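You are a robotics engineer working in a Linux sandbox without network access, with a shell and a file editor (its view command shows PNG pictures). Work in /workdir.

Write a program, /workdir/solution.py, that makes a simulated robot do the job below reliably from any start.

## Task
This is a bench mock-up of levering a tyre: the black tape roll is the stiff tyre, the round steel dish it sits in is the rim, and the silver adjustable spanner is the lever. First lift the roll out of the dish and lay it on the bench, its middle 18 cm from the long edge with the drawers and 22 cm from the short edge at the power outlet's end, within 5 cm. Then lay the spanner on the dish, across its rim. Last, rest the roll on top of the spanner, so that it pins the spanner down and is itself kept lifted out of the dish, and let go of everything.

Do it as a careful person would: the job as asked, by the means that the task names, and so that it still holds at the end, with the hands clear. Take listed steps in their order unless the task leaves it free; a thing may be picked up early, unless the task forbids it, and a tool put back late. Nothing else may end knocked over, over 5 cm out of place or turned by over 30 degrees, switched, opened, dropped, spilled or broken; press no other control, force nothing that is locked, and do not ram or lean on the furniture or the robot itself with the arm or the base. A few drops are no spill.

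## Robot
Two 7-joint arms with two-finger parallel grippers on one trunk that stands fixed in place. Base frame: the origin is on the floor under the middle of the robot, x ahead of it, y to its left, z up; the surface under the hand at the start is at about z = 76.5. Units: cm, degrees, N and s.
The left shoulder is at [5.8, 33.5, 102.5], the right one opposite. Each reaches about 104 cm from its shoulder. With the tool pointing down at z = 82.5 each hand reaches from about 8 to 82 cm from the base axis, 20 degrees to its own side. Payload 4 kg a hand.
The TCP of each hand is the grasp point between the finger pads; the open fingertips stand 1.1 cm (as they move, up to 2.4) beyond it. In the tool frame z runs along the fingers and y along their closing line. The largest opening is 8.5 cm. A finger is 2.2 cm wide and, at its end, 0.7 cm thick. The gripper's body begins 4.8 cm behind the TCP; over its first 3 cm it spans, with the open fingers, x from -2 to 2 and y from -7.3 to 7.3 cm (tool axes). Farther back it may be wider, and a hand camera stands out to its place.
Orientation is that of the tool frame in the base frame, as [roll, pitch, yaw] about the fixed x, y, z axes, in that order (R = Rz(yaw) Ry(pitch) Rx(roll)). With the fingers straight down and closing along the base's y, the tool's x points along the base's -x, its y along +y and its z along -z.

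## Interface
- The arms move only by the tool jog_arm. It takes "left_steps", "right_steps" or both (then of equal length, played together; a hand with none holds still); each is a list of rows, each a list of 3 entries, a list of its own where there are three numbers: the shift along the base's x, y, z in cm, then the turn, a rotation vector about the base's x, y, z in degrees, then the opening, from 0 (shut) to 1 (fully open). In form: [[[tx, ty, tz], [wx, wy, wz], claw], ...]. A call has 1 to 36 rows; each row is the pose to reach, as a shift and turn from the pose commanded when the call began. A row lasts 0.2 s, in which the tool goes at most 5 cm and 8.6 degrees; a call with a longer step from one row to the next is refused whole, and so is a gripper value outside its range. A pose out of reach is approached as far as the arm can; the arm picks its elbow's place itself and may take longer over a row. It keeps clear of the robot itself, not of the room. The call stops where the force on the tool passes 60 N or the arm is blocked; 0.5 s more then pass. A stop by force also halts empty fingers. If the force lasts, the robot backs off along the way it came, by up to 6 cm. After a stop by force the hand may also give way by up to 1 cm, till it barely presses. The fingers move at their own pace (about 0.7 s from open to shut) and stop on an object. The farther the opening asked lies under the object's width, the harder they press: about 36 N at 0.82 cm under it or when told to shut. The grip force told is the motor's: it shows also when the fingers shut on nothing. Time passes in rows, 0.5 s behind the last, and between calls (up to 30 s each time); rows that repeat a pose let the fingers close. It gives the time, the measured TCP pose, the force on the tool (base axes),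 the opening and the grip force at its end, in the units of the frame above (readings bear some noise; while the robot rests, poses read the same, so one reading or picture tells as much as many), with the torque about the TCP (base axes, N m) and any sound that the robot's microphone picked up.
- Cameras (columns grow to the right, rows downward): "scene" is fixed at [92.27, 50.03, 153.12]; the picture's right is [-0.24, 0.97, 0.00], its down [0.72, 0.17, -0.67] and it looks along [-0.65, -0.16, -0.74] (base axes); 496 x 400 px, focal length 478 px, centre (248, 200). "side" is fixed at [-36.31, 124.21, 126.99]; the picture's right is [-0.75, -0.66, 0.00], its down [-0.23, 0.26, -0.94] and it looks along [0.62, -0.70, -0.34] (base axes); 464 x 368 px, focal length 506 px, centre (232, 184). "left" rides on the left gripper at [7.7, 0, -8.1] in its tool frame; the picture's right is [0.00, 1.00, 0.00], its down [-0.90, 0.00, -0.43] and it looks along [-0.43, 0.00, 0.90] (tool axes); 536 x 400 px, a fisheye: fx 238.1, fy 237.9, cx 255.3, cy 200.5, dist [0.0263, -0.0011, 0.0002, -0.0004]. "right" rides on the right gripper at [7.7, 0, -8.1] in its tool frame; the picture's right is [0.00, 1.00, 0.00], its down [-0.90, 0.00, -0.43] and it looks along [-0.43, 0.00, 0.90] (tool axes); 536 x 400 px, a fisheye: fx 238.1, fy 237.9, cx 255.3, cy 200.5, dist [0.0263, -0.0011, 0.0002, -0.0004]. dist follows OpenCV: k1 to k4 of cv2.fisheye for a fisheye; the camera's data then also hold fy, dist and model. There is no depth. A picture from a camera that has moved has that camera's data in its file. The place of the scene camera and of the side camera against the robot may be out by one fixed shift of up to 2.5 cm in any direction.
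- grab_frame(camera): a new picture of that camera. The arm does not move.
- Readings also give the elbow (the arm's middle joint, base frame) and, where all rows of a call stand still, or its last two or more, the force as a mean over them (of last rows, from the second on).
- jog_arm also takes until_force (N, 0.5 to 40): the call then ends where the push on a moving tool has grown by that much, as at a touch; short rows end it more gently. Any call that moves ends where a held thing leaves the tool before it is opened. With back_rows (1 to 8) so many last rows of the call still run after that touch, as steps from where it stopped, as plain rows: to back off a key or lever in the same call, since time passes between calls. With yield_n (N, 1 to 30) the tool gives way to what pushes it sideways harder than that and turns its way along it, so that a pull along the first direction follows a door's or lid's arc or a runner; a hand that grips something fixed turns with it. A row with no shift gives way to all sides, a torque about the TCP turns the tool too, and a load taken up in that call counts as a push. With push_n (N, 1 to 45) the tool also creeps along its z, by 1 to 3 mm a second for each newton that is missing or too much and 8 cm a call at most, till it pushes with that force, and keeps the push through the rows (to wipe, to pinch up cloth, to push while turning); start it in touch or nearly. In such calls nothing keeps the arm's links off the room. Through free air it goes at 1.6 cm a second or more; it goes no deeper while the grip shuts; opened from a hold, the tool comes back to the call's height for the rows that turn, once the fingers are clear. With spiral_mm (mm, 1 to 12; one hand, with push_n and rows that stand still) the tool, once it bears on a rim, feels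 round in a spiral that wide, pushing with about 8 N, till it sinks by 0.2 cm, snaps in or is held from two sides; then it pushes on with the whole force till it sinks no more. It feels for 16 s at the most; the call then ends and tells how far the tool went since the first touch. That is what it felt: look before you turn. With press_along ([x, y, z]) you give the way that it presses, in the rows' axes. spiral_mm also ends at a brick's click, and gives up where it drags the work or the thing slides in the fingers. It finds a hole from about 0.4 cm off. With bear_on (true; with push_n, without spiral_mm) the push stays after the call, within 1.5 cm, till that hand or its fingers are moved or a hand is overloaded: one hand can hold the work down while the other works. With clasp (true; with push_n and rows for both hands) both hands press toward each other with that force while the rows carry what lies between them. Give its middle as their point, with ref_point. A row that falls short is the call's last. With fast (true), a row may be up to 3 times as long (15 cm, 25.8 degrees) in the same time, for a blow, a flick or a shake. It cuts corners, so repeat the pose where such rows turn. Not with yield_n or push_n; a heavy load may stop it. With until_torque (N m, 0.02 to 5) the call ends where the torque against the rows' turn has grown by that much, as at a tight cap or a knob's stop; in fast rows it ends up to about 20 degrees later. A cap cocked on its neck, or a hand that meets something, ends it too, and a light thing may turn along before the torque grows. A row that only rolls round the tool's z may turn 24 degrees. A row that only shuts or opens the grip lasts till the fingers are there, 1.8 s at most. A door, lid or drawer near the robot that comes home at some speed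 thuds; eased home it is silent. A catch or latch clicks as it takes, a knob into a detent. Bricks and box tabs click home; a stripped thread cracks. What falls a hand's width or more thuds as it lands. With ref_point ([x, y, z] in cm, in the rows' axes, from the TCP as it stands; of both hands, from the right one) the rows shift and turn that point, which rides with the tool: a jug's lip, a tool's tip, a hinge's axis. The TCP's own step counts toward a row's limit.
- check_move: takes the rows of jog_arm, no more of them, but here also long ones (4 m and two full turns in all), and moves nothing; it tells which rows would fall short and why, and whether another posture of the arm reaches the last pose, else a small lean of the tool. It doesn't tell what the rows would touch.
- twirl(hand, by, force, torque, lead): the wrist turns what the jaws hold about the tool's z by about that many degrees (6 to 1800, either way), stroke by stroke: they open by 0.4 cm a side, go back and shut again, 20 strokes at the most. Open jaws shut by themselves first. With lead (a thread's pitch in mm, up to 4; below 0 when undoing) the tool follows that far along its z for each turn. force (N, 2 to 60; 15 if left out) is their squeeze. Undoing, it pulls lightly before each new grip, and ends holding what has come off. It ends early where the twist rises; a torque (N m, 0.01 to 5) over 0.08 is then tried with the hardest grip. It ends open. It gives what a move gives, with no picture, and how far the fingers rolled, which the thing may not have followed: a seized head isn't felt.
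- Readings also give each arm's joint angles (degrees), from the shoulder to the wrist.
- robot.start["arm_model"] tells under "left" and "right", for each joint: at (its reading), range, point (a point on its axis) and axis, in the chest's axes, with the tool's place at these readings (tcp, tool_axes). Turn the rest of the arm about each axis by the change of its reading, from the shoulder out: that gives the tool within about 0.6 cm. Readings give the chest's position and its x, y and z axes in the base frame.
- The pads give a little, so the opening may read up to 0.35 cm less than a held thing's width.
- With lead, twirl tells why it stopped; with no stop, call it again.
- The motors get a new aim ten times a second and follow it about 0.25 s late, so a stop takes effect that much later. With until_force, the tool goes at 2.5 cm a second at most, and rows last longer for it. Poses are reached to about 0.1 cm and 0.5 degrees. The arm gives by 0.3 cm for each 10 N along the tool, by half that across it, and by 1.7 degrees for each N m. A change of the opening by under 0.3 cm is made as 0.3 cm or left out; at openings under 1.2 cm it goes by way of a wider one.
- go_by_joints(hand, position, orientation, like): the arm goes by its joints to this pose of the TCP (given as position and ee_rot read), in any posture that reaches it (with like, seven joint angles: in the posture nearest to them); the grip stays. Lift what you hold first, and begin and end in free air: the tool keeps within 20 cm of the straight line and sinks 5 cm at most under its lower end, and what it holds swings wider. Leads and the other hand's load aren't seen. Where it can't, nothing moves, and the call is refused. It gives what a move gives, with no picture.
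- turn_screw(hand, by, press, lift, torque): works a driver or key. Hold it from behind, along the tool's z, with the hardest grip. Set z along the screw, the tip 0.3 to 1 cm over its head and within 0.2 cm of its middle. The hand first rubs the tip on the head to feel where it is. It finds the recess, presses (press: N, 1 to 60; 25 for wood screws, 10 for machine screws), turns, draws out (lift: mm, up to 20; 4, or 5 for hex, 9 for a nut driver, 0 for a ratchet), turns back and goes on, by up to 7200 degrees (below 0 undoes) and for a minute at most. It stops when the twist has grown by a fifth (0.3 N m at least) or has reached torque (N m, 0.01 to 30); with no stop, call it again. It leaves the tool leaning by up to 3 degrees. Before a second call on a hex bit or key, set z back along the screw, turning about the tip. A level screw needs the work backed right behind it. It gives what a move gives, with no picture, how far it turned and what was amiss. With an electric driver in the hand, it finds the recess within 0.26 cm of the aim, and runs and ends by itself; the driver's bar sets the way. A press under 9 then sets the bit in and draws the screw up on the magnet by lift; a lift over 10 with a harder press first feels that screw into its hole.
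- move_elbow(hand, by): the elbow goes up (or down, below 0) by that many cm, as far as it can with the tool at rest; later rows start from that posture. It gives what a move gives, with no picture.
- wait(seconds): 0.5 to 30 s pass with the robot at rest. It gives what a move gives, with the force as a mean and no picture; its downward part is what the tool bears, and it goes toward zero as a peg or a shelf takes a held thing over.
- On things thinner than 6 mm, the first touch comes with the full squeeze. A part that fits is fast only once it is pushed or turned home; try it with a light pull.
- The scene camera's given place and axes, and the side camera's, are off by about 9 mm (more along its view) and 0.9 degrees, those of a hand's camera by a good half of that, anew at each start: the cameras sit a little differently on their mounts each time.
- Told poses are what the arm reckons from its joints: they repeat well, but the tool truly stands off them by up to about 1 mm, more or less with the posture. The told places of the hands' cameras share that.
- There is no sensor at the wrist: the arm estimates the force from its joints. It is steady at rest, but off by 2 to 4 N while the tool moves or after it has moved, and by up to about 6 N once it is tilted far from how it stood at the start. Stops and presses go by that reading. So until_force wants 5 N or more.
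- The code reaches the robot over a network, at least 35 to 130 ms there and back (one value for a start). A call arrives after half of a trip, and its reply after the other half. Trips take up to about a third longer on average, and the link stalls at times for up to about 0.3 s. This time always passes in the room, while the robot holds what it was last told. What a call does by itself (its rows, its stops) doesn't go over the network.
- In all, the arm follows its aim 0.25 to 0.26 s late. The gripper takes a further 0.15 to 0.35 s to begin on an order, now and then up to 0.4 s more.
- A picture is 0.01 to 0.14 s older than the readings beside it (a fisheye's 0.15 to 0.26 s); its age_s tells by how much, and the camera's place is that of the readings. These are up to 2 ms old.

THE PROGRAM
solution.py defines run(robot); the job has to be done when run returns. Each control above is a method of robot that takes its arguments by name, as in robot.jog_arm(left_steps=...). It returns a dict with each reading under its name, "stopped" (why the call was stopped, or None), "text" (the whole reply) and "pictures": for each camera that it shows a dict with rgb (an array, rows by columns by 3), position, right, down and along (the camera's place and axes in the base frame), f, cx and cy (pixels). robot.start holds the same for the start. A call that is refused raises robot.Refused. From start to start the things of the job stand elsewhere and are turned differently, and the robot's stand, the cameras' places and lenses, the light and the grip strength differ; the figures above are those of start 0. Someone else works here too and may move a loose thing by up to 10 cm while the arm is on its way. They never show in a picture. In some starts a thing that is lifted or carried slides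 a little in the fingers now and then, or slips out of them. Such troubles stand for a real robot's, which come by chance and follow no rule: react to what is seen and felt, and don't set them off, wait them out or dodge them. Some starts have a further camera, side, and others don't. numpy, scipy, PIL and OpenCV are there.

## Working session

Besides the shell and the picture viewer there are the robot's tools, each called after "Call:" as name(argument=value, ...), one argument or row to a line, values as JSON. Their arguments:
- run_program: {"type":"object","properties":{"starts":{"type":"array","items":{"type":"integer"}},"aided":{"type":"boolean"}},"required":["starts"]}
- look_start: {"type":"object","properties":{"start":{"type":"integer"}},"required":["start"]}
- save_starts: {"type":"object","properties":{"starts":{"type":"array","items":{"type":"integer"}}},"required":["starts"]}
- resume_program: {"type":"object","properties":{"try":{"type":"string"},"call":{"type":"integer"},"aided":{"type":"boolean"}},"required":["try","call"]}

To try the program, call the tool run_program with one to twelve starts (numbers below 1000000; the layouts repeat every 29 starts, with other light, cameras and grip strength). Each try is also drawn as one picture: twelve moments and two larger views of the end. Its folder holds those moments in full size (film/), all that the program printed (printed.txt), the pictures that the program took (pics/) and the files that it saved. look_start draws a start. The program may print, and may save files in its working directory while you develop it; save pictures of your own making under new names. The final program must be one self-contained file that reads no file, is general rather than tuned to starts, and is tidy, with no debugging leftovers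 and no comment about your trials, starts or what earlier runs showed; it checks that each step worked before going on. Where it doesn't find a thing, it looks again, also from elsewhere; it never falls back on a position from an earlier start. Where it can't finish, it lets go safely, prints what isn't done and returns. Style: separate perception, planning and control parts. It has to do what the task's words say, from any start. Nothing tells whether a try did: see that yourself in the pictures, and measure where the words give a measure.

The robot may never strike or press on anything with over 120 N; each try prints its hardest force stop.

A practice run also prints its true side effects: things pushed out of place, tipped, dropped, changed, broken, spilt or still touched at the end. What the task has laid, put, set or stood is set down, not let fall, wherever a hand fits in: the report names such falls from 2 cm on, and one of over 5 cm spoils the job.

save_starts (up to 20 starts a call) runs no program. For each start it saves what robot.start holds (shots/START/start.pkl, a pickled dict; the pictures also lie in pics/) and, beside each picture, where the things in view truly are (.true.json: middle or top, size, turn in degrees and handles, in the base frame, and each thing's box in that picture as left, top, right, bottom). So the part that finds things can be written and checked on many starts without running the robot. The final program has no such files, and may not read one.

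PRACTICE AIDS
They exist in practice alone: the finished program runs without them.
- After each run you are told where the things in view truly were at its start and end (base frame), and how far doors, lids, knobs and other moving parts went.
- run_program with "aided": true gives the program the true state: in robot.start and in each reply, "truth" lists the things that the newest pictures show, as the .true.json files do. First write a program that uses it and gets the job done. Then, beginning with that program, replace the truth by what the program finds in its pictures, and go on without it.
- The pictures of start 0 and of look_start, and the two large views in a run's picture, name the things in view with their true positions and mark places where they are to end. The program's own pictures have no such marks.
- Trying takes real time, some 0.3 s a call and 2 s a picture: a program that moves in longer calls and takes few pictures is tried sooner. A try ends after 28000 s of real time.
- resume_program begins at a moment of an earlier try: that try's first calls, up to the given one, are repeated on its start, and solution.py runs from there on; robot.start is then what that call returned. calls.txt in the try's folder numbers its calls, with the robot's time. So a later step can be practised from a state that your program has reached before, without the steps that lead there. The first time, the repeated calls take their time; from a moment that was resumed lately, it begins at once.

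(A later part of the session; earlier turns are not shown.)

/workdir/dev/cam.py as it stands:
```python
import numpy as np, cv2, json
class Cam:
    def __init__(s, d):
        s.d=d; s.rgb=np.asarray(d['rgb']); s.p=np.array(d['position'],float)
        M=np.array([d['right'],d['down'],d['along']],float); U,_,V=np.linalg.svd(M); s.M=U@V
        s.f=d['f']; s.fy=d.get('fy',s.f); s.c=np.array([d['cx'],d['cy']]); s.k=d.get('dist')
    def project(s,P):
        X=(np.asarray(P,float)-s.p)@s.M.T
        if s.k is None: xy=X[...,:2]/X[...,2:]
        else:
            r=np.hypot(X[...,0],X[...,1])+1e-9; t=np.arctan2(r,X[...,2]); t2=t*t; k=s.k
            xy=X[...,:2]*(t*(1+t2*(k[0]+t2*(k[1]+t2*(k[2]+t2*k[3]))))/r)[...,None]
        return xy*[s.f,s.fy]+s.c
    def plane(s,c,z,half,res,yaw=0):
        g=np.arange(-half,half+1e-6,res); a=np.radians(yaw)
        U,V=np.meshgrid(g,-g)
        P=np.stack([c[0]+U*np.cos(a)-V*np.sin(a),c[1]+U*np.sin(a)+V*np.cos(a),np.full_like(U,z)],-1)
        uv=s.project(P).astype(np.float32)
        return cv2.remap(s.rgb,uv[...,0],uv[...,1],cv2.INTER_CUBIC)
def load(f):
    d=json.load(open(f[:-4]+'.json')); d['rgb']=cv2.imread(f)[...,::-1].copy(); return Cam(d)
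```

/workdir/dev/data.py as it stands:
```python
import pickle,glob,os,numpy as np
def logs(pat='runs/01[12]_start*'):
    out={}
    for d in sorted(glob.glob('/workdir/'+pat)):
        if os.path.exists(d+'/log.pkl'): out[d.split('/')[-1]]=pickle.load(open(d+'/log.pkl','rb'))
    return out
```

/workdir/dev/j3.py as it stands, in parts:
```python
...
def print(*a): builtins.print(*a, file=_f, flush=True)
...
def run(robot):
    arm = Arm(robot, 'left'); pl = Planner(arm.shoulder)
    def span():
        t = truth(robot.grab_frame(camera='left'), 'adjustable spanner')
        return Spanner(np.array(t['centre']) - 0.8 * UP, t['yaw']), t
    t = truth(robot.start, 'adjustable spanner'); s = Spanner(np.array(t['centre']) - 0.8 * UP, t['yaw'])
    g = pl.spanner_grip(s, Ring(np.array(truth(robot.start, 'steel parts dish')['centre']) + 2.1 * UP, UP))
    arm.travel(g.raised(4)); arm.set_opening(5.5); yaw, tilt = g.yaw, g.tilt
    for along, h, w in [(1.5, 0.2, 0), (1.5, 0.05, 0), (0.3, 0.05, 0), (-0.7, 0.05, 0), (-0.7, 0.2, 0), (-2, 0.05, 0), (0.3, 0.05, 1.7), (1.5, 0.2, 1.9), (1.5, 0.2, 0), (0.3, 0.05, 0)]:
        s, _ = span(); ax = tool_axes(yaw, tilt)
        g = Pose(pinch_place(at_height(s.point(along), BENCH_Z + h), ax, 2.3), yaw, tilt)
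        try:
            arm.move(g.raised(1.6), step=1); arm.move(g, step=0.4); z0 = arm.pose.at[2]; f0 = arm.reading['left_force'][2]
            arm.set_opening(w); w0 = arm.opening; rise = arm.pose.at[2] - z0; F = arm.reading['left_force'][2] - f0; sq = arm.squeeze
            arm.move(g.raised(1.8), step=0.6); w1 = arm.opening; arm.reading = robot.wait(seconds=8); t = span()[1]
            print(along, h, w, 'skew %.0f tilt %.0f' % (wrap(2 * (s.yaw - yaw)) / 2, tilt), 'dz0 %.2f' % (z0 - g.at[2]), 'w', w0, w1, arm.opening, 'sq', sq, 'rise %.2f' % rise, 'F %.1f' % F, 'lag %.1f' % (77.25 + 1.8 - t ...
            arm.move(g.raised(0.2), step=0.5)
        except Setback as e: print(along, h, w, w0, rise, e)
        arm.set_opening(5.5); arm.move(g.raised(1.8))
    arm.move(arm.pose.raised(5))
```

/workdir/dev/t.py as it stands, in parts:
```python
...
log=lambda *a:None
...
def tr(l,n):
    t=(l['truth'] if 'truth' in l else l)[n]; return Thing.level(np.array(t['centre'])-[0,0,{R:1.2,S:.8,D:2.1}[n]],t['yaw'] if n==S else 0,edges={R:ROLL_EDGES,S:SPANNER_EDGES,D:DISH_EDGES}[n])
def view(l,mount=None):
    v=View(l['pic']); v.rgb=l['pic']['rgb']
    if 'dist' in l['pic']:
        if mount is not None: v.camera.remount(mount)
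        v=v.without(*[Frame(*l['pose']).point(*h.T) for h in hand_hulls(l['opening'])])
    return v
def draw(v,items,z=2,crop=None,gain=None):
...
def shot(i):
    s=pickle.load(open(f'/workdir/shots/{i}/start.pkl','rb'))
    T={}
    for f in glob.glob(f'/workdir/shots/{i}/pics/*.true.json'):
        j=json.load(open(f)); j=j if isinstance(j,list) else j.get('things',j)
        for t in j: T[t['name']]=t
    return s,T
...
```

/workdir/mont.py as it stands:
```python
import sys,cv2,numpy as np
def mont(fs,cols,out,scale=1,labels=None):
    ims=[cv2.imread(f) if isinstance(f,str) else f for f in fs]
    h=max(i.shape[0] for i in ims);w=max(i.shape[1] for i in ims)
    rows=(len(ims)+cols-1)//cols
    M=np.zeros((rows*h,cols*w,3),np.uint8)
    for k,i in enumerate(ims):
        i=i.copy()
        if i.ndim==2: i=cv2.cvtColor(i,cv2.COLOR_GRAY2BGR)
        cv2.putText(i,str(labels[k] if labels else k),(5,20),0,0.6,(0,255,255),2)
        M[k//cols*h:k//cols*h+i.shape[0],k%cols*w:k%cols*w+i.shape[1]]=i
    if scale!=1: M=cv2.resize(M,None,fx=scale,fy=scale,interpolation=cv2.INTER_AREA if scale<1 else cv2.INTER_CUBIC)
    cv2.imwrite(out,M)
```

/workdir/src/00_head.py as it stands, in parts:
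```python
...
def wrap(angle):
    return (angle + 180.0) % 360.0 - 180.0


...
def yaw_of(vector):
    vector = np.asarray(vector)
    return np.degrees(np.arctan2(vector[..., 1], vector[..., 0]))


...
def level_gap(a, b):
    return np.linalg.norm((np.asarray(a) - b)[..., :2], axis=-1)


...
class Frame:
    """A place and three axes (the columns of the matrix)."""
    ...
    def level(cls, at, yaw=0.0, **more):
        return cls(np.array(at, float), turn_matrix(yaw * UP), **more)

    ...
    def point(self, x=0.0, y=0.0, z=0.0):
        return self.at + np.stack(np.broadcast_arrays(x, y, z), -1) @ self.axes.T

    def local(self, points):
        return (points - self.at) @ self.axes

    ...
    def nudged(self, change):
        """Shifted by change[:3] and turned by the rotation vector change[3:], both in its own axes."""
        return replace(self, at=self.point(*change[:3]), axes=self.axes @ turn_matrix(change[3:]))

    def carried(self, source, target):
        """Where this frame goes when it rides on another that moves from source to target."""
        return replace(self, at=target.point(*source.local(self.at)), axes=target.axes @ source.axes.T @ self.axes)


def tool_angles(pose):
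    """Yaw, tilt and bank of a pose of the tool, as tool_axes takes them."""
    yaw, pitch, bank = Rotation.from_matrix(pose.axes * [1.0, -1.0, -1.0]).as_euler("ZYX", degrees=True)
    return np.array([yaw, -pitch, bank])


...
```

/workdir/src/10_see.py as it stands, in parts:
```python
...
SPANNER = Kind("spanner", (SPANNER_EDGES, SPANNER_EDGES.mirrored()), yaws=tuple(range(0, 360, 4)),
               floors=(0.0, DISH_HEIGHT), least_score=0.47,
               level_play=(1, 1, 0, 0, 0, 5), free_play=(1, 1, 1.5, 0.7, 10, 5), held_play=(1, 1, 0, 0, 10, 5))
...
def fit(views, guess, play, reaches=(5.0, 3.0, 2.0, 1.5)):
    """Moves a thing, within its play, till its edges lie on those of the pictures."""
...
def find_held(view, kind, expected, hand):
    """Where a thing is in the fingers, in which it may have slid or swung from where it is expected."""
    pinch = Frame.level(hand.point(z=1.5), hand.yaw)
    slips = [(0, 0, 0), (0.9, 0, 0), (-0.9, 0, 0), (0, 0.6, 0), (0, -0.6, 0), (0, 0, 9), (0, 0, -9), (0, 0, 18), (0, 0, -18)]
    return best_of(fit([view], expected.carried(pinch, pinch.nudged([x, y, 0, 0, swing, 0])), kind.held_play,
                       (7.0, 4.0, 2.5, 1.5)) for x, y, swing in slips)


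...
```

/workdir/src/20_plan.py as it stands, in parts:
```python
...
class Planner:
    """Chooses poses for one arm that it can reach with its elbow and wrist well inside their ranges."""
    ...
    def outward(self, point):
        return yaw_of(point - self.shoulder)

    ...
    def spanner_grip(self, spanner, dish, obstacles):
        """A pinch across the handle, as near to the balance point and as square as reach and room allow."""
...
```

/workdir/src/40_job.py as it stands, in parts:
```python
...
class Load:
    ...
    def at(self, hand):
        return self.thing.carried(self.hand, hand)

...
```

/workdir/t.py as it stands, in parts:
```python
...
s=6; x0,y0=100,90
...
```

```bash
cd /workdir; cat dev/t.py | head -60; python3 - <<'E'
import pickle
L=pickle.load(open('runs/023_start14/log.pkl','rb'))
for i,l in enumerate(L):
    t=l['truth']
    if 'steel parts dish' in t and i>26: 
        d=t['steel parts dish']; s=t['adjustable spanner']
        print(i,l['tag'],d['centre'],d['yaw'],d['tilt'],s['centre'],s['yaw'],s['tilt'])
print(L[-1]['truth'])
E
```

```text
import sys,time,json,pickle,glob; sys.path[:0]=['/workdir','/workdir/dev']
from mont import mont
from data import logs
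for f in sorted(glob.glob('/workdir/src/[0-4]*.py')): exec(compile(open(f).read(),f,'exec'))
log=lambda *a:None
np.set_printoptions(precision=2,suppress=True,linewidth=160)
R,S,D,B='gaffer tape roll','adjustable spanner','steel parts dish','workbench front'
def tr(l,n):
    t=(l['truth'] if 'truth' in l else l)[n]; return Thing.level(np.array(t['centre'])-[0,0,{R:1.2,S:.8,D:2.1}[n]],t['yaw'] if n==S else 0,edges={R:ROLL_EDGES,S:SPANNER_EDGES,D:DISH_EDGES}[n])
def view(l,mount=None):
    v=View(l['pic']); v.rgb=l['pic']['rgb']
    if 'dist' in l['pic']:
        if mount is not None: v.camera.remount(mount)
        v=v.without(*[Frame(*l['pose']).point(*h.T) for h in hand_hulls(l['opening'])])
    return v
def draw(v,items,z=2,crop=None,gain=None):
    im=v.rgb[...,::-1].copy(); im=cv2.convertScaleAbs(im,alpha=gain or 100/np.median(v.grey[v.clear>0]))
    im=cv2.resize(im,None,fx=z,fy=z,interpolation=cv2.INTER_CUBIC)
    c=None
    for p in items:
        if not v.shows(p.outline).mean()>.1: continue
        t=Trace(v,p); s=t.matches(1.0)[1]
        for q,w in zip(t.pixels,s): cv2.circle(im,tuple(np.rint((q+.5)*z-.5).astype(int)),1,(0,255,0) if w>.4 else (0,0,255),-1)
        if c is None: c=(t.pixels.min(0)+t.pixels.max(0))/2*z
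    if crop and c is not None:
        x,y=np.clip(c-crop/2,0,np.array(im.shape[1::-1])-crop).astype(int); im=im[y:y+crop,x:x+crop]
    return im
def shot(i):
    s=pickle.load(open(f'/workdir/shots/{i}/start.pkl','rb'))
    T={}
    for f in glob.glob(f'/workdir/shots/{i}/pics/*.true.json'):
        j=json.load(open(f)); j=j if isinstance(j,list) else j.get('things',j)
        for t in j: T[t['name']]=t
    return s,T
def plot(x,ys,marks=(),w=600,h=300,ymax=None,ymin=0):
    im=np.full((h,w,3),255,np.uint8); ymax=ymax or max(np.max(y) for y in ys)*1.05
    X=lambda x:((np.asarray(x)-x0)/(x1-x0)*w).astype(int); x0,x1=x[0],x[-1]
    for m in marks: cv2.line(im,(int(X(m)),0),(int(X(m)),h),(160,160,160),1)
    for y,c in zip(ys,[(0,0,255),(0,160,0),(255,0,0),(0,0,0),(255,0,255)]):
        cv2.polylines(im,[np.stack([X(x),(h-(y-ymin)/(ymax-ymin)*h).astype(int)],1).astype(np.int32)],False,c,1)
    cv2.rectangle(im,(0,0),(w-1,h-1),(0,0,0)); return im
27 left [72.1, -4.2, 78.6] -135.0 0 [88.7, 19.3, 82.7] 16.0 0
28 left [72.1, -4.2, 78.6] -135.0 0 [85.3, 15.0, 77.3] -1.0 0
29 left [72.1, -4.2, 78.6] -135.0 0 [85.3, 15.0, 77.3] -1.0 0
30 left [72.1, -4.2, 78.6] -135.0 0 [85.3, 15.0, 77.3] -1.0 0
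31 left [72.1, -4.2, 78.6] -135.0 0 [85.3, 15.0, 77.3] -1.0 0
32 left [72.1, -4.2, 78.6] -135.0 0 [85.3, 15.0, 77.3] -1.0 0
33 left [72.1, -4.2, 78.6] -135.0 0 [85.3, 15.0, 77.3] -1.0 0
34 left [72.1, -4.2, 78.6] -135.0 0 [85.2, 15.0, 82.7] -1.0 0
35 left [72.1, -4.2, 78.6] -135.0 0 [76.8, 3.3, 77.3] -26.0 0
36 left [72.1, -4.2, 78.6] -135.0 0 [76.8, 3.3, 77.3] -26.0 0
37 left [72.1, -4.2, 78.6] -135.0 0 [76.8, 3.3, 77.3] -26.0 0
38 left [72.1, -4.2, 78.6] -135.0 0 [76.8, 3.3, 77.3] -26.0 0
39 left [72.1, -4.2, 78.6] -135.0 0 [76.8, 3.3, 77.3] -26.0 0
40 left [72.1, -4.2, 78.6] -135.0 0 [76.8, 3.3, 77.3] -26.0 0
41 left [72.1, -4.2, 78.6] -134.0 0 [77.0, 2.8, 77.3] -33.0 0
42 left [72.1, -4.2, 78.6] -134.0 0 [77.0, 2.8, 77.3] -33.0 0
43 left [72.0, -4.3, 78.6] -136.0 0 [77.0, 2.8, 77.3] -33.0 0
44 left [72.0, -4.3, 78.6] -136.0 0 [77.0, 2.8, 77.3] -33.0 0
45 left [72.0, -4.3, 78.6] -136.0 0 [77.0, 2.8, 77.3] -33.0 0
46 left [72.0, -4.3, 78.6] -136.0 0 [77.0, 2.8, 77.3] -33.0 0
47 left [72.0, -4.3, 78.6] -136.0 0 [77.0, 2.8, 77.3] -33.0 0
48 left [71.0, -4.4, 78.6] -130.0 0 [72.3, 4.7, 77.3] -33.0 0
49 left [71.0, -4.4, 78.6] -130.0 0 [72.3, 4.7, 77.3] -33.0 0
50 left [71.0, -4.4, 78.6] -130.0 0 [72.3, 4.7, 77.3] -33.0 0
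51 left [68.1, -4.4, 78.6] -106.0 1 [67.6, 6.6, 77.3] -32.0 0
52 left [68.1, -4.4, 78.6] -106.0 1 [67.6, 6.6, 77.3] -32.0 0
53 left [68.1, -4.4, 78.6] -106.0 1 [67.6, 6.6, 77.3] -32.0 0
54 left [68.1, -4.5, 78.6] -106.0 0 [67.6, 6.6, 77.3] -32.0 0
55 left [67.0, -4.8, 78.6] -97.0 0 [67.6, 6.5, 82.7] -32.0 1
56 left [67.0, -4.8, 78.6] -97.0 0 [71.0, 6.5, 77.0] -21.0 177
57 left [67.0, -4.8, 78.6] -97.0 0 [71.0, 6.5, 77.0] -21.0 177
58 left [67.0, -4.8, 78.6] -97.0 0 [71.0, 6.5, 77.0] -21.0 177
59 left [67.0, -4.8, 78.6] -97.0 0 [71.0, 6.5, 77.0] -21.0 177
60 left [67.0, -4.8, 78.6] -97.0 0 [71.0, 6.5, 77.0] -21.0 177
61 left [67.0, -4.8, 78.6] -97.0 0 [71.0, 6.5, 77.0] -21.0 177
62 left [67.0, -4.8, 78.6] -97.0 0 [71.0, 6.5, 77.0] -21.0 177
63 left [67.0, -4.8, 78.6] -97.0 0 [70.9, 6.4, 77.0] -21.0 177
64 left [67.0, -4.8, 78.6] -97.0 0 [70.9, 6.4, 82.4] -21.0 177
65 left [67.0, -4.8, 78.6] -97.0 0 [66.7, -4.5, 82.4] -31.0 178
66 left [67.0, -4.8, 78.6] -97.0 0 [66.7, -4.5, 81.1] -31.0 177
67 left [67.0, -4.8, 78.6] -97.0 0 [66.7, -4.5, 81.1] -31.0 177
68 left [67.0, -4.8, 78.6] -97.0 0 [66.7, -4.5, 81.1] -31.0 177
69 left [67.0, -4.8, 78.6] -97.0 0 [66.7, -4.5, 81.1] -31.0 177
70 left [67.0, -4.8, 78.6] -97.0 0 [66.7, -4.5, 81.1] -31.0 177
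71 left [67.0, -4.8, 78.6] -97.0 0 [66.7, -4.5, 81.1] -31.0 177
72 left [67.0, -4.8, 78.6] -97.0 0 [66.7, -4.5, 81.1] -31.0 177
73 left [67.0, -4.8, 78.6] -97.0 0 [66.7, -4.5, 81.1] -31.0 177
74 left [67.0, -4.8, 78.6] -97.0 0 [66.7, -4.5, 81.1] -31.0 177
{'gaffer tape roll': {'name': 'gaffer tape roll', 'centre': [66.9, -4.9, 83.0], 'size': [11.2, 11.2, 2.4], 'yaw': -127.0, 'tilt': 3, 'foot_top_z': [81.5, 84.5]}, 'workbench front': {'name': 'workbench front', 'top': [84.8, 19.8, 76.5], 'size': [124.0, 22.0], 'yaw': -135.0}, 'adjustable spanner': {'name': 'adjustable spanner', 'centre': [66.7, -4.5, 81.1], 'size': [20.8, 5.6, 1.5], 'yaw': -31.0, 'tilt': 177, 'foot_top_z': [79.8, 82.3], 'handles': [[63.5, -2.7, 81.2]]}, 'steel parts dish': {'name': 'steel parts dish', 'centre': [67.0, -4.8, 78.6], 'size': [15.0, 14.6, 4.2], 'yaw': -97.0, 'tilt': 0, 'foot_top_z': [76.5, 80.7]}, 'battery charger plug': {'name': 'battery charger plug', 'centre': [76.6, -61.0, 82.9], 'size': [3.6, 4.0, 4.3], 'yaw': -135.0, 'tilt': 90, 'foot_top_z': [80.9, 84.9]}, 'medium lag bolt': {'name': 'medium lag bolt', 'centre': [88.2, -6.5, 77.3], 'size': [1.9, 2.2, 21.1], 'yaw': -135.0, 'tilt': 89, 'foot_top_z': [76.1, 78.4]}, 'short lag bolt': {'name': 'short lag bolt', 'centre': [92.4, -8.7, 77.3], 'size': [1.9, 2.2, 16.0], 'yaw': -135.0, 'tilt': 89, 'foot_top_z': [76.1, 78.4]}, 'flat washer': {'name': 'flat washer', 'centre': [93.0, -18.0, 76.6], 'size': [3.4, 3.4, 0.3], 'yaw': -135.0, 'tilt': 0, 'foot_top_z': [76.5, 76.8]}, 'battery charger': {'name': 'battery charger', 'centre': [78.5, -41.7, 81.8], 'size': [15.0, 12.0, 10.6], 'yaw': -135.0, 'tilt': 0, 'foot_top_z': [76.5, 87.1]}, 'impact socket': {'name': 'impact socket', 'centre': [106.8, -3.5, 78.4], 'size': [2.4, 2.4, 3.8], 'yaw': -135.0, 'tilt':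 0, 'foot_top_z': [76.5, 80.3]}, 'grey thermometer trigger': {'name': 'grey thermometer trigger', 'centre': [105.0, 13.3, 78.6], 'handles': [[104.6, 13.7, 78.6]], 'moves': 'slides', 'axis': [0.71, -0.71, 0.0], 'now': -0.0, 'shut_open': [0.0, 0.7]}, 'battery pack': {'name': 'battery pack', 'centre': [101.2, -31.6, 78.9], 'size': [4.8, 7.4, 11.2], 'yaw': 25.0, 'tilt': 90, 'foot_top_z': [76.5, 81.2]}, 'infrared thermometer': {'name': 'infrared thermometer', 'centre': [104.9, 11.4, 78.6], 'size': [12.0, 4.2, 15.6], 'yaw': 135.0, 'tilt': 90, 'foot_top_z': [76.4, 80.7]}, 'wood chip': {'name': 'wood chip', 'centre': [110.0, -8.8, 76.6], 'size': [3.2, 1.0, 0.3], 'yaw': 8.0, 'tilt': 0, 'foot_top_z': [76.5, 76.8]}, 'battery charger cord': {'name': 'battery charger cord', 'centre': [76.2, -55.6, 77.3], 'corners': [[76.5, -60.4, 78.6], [75.2, -49.2, 77.7], [74.8, -49.7, 77.4], [75.3, -60.0, 77.1]], 'top_z': 79.9}, 'bench brush': {'name': 'bench brush', 'centre': [124.5, 28.9, 79.1], 'size': [22.0, 3.6, 5.3], 'yaw': -131.0, 'tilt': 0, 'foot_top_z': [76.5, 81.8]}}
```

```bash
cd /workdir/dev; cat q1.py; cat > q2.py <<'E'
from t import *
P=Planner(np.array([5.8,33.5,102.5]))
for i in range(29):
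    s,T=shot(i)
    if S not in T: print(i,'no spanner'); continue
    sp,d=tr(T,S),tr(T,D)
    out=P.outward(d.at); trav=yaw_of(d.at-sp.at)
    b=T[B]; bf=Frame.level(b['top'],b['yaw'])
    near=sorted((round(float(level_gap(np.array(t['centre']),d.at)),0),n) for n,t in T.items() if 'centre' in t and n not in (R,S,D))[:2]
    nears=sorted((round(float(level_gap(np.array(t['centre']),sp.at)),0),n) for n,t in T.items() if 'centre' in t and n not in (R,S,D))[:1]
    g=P.spanner_grip(sp,d,np.empty((0,3)))
    print(i,'d',d.at[:2],'sp',sp.at[:2],int(sp.yaw),'dist %.0f'%level_gap(sp.at,d.at),'cross %.0f'%abs(wrap(2*(trav-out))/2),'skew %.0f tilt %.0f'%(wrap(2*(g.path[-1].yaw-sp.yaw))/2,tool_angles(g.path[-1])[1]),bf.local(d.at)[:2],bf.local(sp.at)[:2],near,nears)
E
python3 q2.py
```

```text
from t import *
rng=np.random.default_rng(0); stats=[]
for i in range(29):
    s,T=shot(i); pl=Planner(Linkage(s,'left').shoulder); roll,dish,sp=tr(T,R),tr(T,D),tr(T,S)
    v=View(s['pictures']['scene']); mid=at_height(pl.shoulder+[50,-15,0],BENCH_Z)
    hints=[search(v,K.shapes[0],mid,50,K.yaws,apart=12.) for K in (ROLL,DISH)]
    t0=time.time(); g=pl.roll_grip(roll,dish,np.empty((0,3)),dish.at-[17,13,0]); h=pl.spanner_grip(sp,dish,np.empty((0,3))); dt=time.time()-t0
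    for k in range(12):
        q=sp.nudged([*(heading(rng.uniform(0,360))*rng.uniform(5,10)),0,0,rng.uniform(-15,15)])
        if level_gap(q.outline,dish.at).min()<8: continue
        try: x=pl.spanner_grip(q,dish,np.empty((0,3))); pl.view(q.raised(3).at,24); stats.append('draw' if x.draw else 'ok' if x.sound else 'skew')
        except Setback as e: stats.append(str(e)); print('   ',q.at,q.yaw,e)
    print(i,[(round(float(level_gap(h_[0].at,dish.at)),1),round(float(h_[0].score),2),round(float(h_[1].score),2)) for h_ in hints],tool_angles(g.path[-1]).round(),'|',sp.at[:2],tool_angles(h.path[-1]).round(),sp.local(h.path[-1].at),'%.0f'%(wrap(2*(h.path[-1].yaw-sp.yaw))/2),'%.1f'%h.opening,h.sound,'%.1f'%dt)
import collections; print(collections.Counter(stats))
0 d [44. 43.] sp [38.1 66.9] -146 dist 25 cross 90 skew 0 tilt -0 [26.  8.] [2.1 2.1] [(16.0, 'medium lag bolt'), (21.0, 'short lag bolt')] [(3.0, 'middle bench drawer')]
1 d [72.1  2.8] sp [80.7 24.6] -34 dist 23 cross 87 skew 0 tilt 16 [26.02  8.06] [ 4.53 -1.27] [(16.0, 'medium lag bolt'), (16.0, 'right bench drawer')] [(25.0, 'medium lag bolt')]
2 d [68.6 -0.7] sp [79.  27.4] -51 dist 30 cross 82 skew 0 tilt 12 [26.02  8.06] [-1.2  -4.45] [(16.0, 'right bench drawer')] [(43.0, 'right bench drawer')]
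3 d [72.1  2.8] sp [93.2 27.7] -128 dist 33 cross 75 skew -18 tilt 44 [26.02  8.06] [-6.51  5.37] [(16.0, 'right bench drawer'), (25.0, 'flat washer')] [(45.0, 'flat washer')]
4 d [72.1  2.8] sp [92.8 38.3] -179 dist 41 cross 85 skew 0 tilt 30 [26.02  8.06] [-13.72  -2.4 ] [(16.0, 'right bench drawer')] [(55.0, 'right bench drawer')]
5 d [68.6 -0.7] sp [85.8 26.4] 141 dist 32 cross 86 skew 0 tilt 22 [26.02  8.06] [-5.3   1.06] [(16.0, 'medium lag bolt'), (16.0, 'right bench drawer')] [(29.0, 'medium lag bolt')]
6 d [65.1  2.8] sp [78.2 27.3] 45 dist 28 cross 89 skew 0 tilt 8 [26.02  8.06] [-0.57  0.  ] [(16.0, 'medium lag bolt'), (16.0, 'right bench drawer')] [(27.0, 'medium lag bolt')]
7 d [65.1 -4.2] sp [87.2 23. ] -111 dist 35 cross 83 skew -24 tilt 40 [25.95  7.99] [-8.91  4.38] [(16.0, 'right bench drawer')] [(50.0, 'right bench drawer')]
8 d [68.6 -0.7] sp [66.9 16.4] -129 dist 17 cross 56 skew 0 tilt 12 [26.02  8.06] [15.13 -5.23] [(16.0, 'medium lag bolt'), (16.0, 'right bench drawer')] [(26.0, 'medium lag bolt')]
9 d [44. 43.] sp [26.3 52.4] 81 dist 20 cross 42 skew 0 tilt -0 [26.  8.] [16.6 -9.7] [(16.0, 'medium lag bolt'), (21.0, 'short lag bolt')] [(21.0, 'middle bench drawer')]
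10 d [68.6 -0.7] sp [72.8 27. ] -128 dist 28 cross 70 skew 0 tilt 12 [26.02  8.06] [ 3.46 -8.56] [(16.0, 'medium lag bolt'), (16.0, 'right bench drawer')] [(32.0, 'medium lag bolt')]
11 d [68.6 -0.7] sp [78.8 23.4] -35 dist 26 cross 84 skew 0 tilt 12 [26.02  8.06] [ 1.77 -1.77] [(16.0, 'right bench drawer')] [(40.0, 'right bench drawer')]
12 d [72.1  2.8] sp [94.7 34. ] -142 dist 39 cross 79 skew -6 tilt 42 [26.02  8.06] [-12.02   1.98] [(16.0, 'right bench drawer')] [(53.0, 'right bench drawer')]
13 d [65.1 -4.2] sp [75.6 28.8] -159 dist 35 cross 75 skew 0 tilt 10 [25.95  7.99] [-4.81 -7.92] [(16.0, 'medium lag bolt'), (16.0, 'right bench drawer')] [(36.0, 'medium lag bolt')]
14 d [72.1 -4.2] sp [83.6 12.4] 59 dist 20 cross 85 skew -21 tilt 36 [25.95  7.99] [6.08 4.38] [(16.0, 'right bench drawer'), (25.0, 'flat washer')] [(35.0, 'right bench drawer')]
15 d [72.1  2.8] sp [81.2 17.5] -18 dist 17 cross 83 skew 0 tilt 16 [26.02  8.06] [9.19 4.1 ] [(16.0, 'right bench drawer'), (25.0, 'flat washer')] [(32.0, 'right bench drawer')]
16 d [72.1 -4.2] sp [93.3 27.9] 129 dist 38 cross 86 skew 12 tilt 42 [25.95  7.99] [-11.74   0.28] [(16.0, 'right bench drawer')] [(53.0, 'right bench drawer')]
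17 d [75.7 -0.7] sp [86.3 31.7] 21 dist 34 cross 82 skew 0 tilt 24 [26.02  8.06] [-4.38 -7.35] [] []
18 d [65.1  2.8] sp [67.7 20.9] 126 dist 18 cross 71 skew 0 tilt 4 [26.02  8.06] [11.38 -2.9 ] [(16.0, 'medium lag bolt'), (16.0, 'right bench drawer')] [(13.0, 'middle bench drawer')]
19 d [72.1 -4.2] sp [91.1 29.1] -144 dist 38 cross 90 skew 0 tilt 38 [26.02  7.92] [-10.96  -2.19] [(16.0, 'right bench drawer')] [(52.0, 'right bench drawer')]
20 d [44. 43.] sp [32.3 71.1] 89 dist 30 cross 81 skew 0 tilt -0 [26.  8.] [-2.1 -3.7] [(16.0, 'medium lag bolt'), (21.0, 'short lag bolt')] [(6.0, 'middle bench drawer')]
21 d [72.1  2.8] sp [83.2 30.8] -147 dist 30 cross 87 skew 0 tilt 16 [26.02  8.06] [-1.63 -3.89] [(16.0, 'medium lag bolt'), (16.0, 'right bench drawer')] [(31.0, 'medium lag bolt')]
22 d [72.1  2.8] sp [91.2 32.4] -149 dist 35 cross 82 skew 0 tilt 34 [26.02  8.06] [-8.41  0.64] [(16.0, 'medium lag bolt'), (16.0, 'right bench drawer')] [(32.0, 'medium lag bolt')]
23 d [68.6 -7.8] sp [94.4 22.7] 40 dist 40 cross 83 skew -15 tilt 44 [26.02  8.06] [-13.79   4.74] [(16.0, 'medium lag bolt'), (16.0, 'right bench drawer')] [(34.0, 'medium lag bolt')]
24 d [65.1  2.8] sp [87.  35.8] 82 dist 40 cross 84 skew -27 tilt 38 [26.02  8.06] [-12.8    0.21] [(38.0, 'battery charger'), (51.0, 'battery charger cord')] [(72.0, 'battery charger')]
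25 d [72.1  2.8] sp [67.  22.1] 57 dist 20 cross 50 skew 0 tilt 16 [26.02  8.06] [15.98 -9.19] [(16.0, 'right bench drawer')] [(28.0, 'right bench drawer')]
26 d [65.1  2.8] sp [80.2 36.8] -24 dist 37 cross 87 skew 0 tilt 10 [26.02  8.06] [-8.7 -5.3] [(16.0, 'medium lag bolt'), (16.0, 'right bench drawer')] [(36.0, 'medium lag bolt')]
27 d [65.1  2.8] sp [61.8 20.2] 45 dist 18 cross 52 skew 0 tilt 4 [26.02  8.06] [16.05 -6.58] [(16.0, 'medium lag bolt'), (16.0, 'right bench drawer')] [(27.0, 'right bench drawer')]
28 d [68.6 -7.8] sp [88.4 24.5] 102 dist 38 cross 88 skew 24 tilt 38 [26.02  8.06] [-10.82  -0.78] [(16.0, 'right bench drawer')] [(52.0, 'right bench drawer')]
```

```bash
cd /workdir/dev; cp -r ../src ../src_v2; cat > q3.py <<'E'
from t import *
L=pickle.load(open('/workdir/runs/023_start13/log.pkl','rb'))
ims=[]
for a,b in ((41,42),(50,51),(59,60)):
    h0,h1=Frame(*L[a]['pose']),Frame(*L[b]['pose'])
    t0=tr(L[a],S); e=t0.carried(h0,h1); v=view(L[b],L[b]['mount'])
    t=time.time(); f=find_held(v,SPANNER,e,h1); dt=time.time()-t
    g=fit([v],f,SPANNER.held_play,(4.,2.5,1.5)); g2=find_held(v,SPANNER,f,h1)
    pinch = Frame.level(h1.point(z=1.5), h1.yaw)
    sc=[(sw,)+(lambda q:(round(q.lean),round(q.score,2)))(fit([v],e.carried(pinch,pinch.nudged([0,0,0,0,sw,0])),SPANNER.held_play,(7.,4.,2.5,1.5))) for sw in range(-40,41,10)]
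    print(L[b]['truth'][S]['tilt'],'head z',f.axes[2,0],[(round(x.lean,1),round(x.score,2)) for x in (f,g,g2)],dt,sc)
    ims.append(draw(v,[g2],z=1.5,crop=500))
cv2.imwrite('/workdir/v/a.png',np.hstack(ims))
E
python3 q3.py
```

```text
29 head z -0.38431991692142653 [(22.6, np.float64(0.44)), (22.3, np.float64(0.48)), (26.7, np.float64(0.69))] 0.24914073944091797 [(-40, 37, np.float64(0.42)), (-30, 29, np.float64(0.68)), (-20, 22, np.float64(0.45)), (-10, 9, np.float64(0.34)), (0, 0, np.float64(0.32)), (10, 20, np.float64(0.33)), (20, 10, np.float64(0.3)), (30, 30, np.float64(0.32)), (40, 35, np.float64(0.44))]
18 head z -0.2612435874995247 [(15.1, np.float64(0.72)), (15.4, np.float64(0.71)), (15.2, np.float64(0.71))] 0.21997332572937012 [(-40, 41, np.float64(0.39)), (-30, 29, np.float64(0.44)), (-20, 17, np.float64(0.69)), (-10, 16, np.float64(0.67)), (0, 2, np.float64(0.34)), (10, 4, np.float64(0.37)), (20, 20, np.float64(0.42)), (30, 31, np.float64(0.47)), (40, 41, np.float64(0.48))]
1 head z 0.06810593739951794 [(3.9, np.float64(0.66)), (3.9, np.float64(0.66)), (4.0, np.float64(0.66))] 0.23385334014892578 [(-40, 34, np.float64(0.34)), (-30, 25, np.float64(0.34)), (-20, 18, np.float64(0.4)), (-10, 10, np.float64(0.42)), (0, 4, np.float64(0.66)), (10, 2, np.float64(0.52)), (20, 18, np.float64(0.46)), (30, 28, np.float64(0.49)), (40, 31, np.float64(0.48))]
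```

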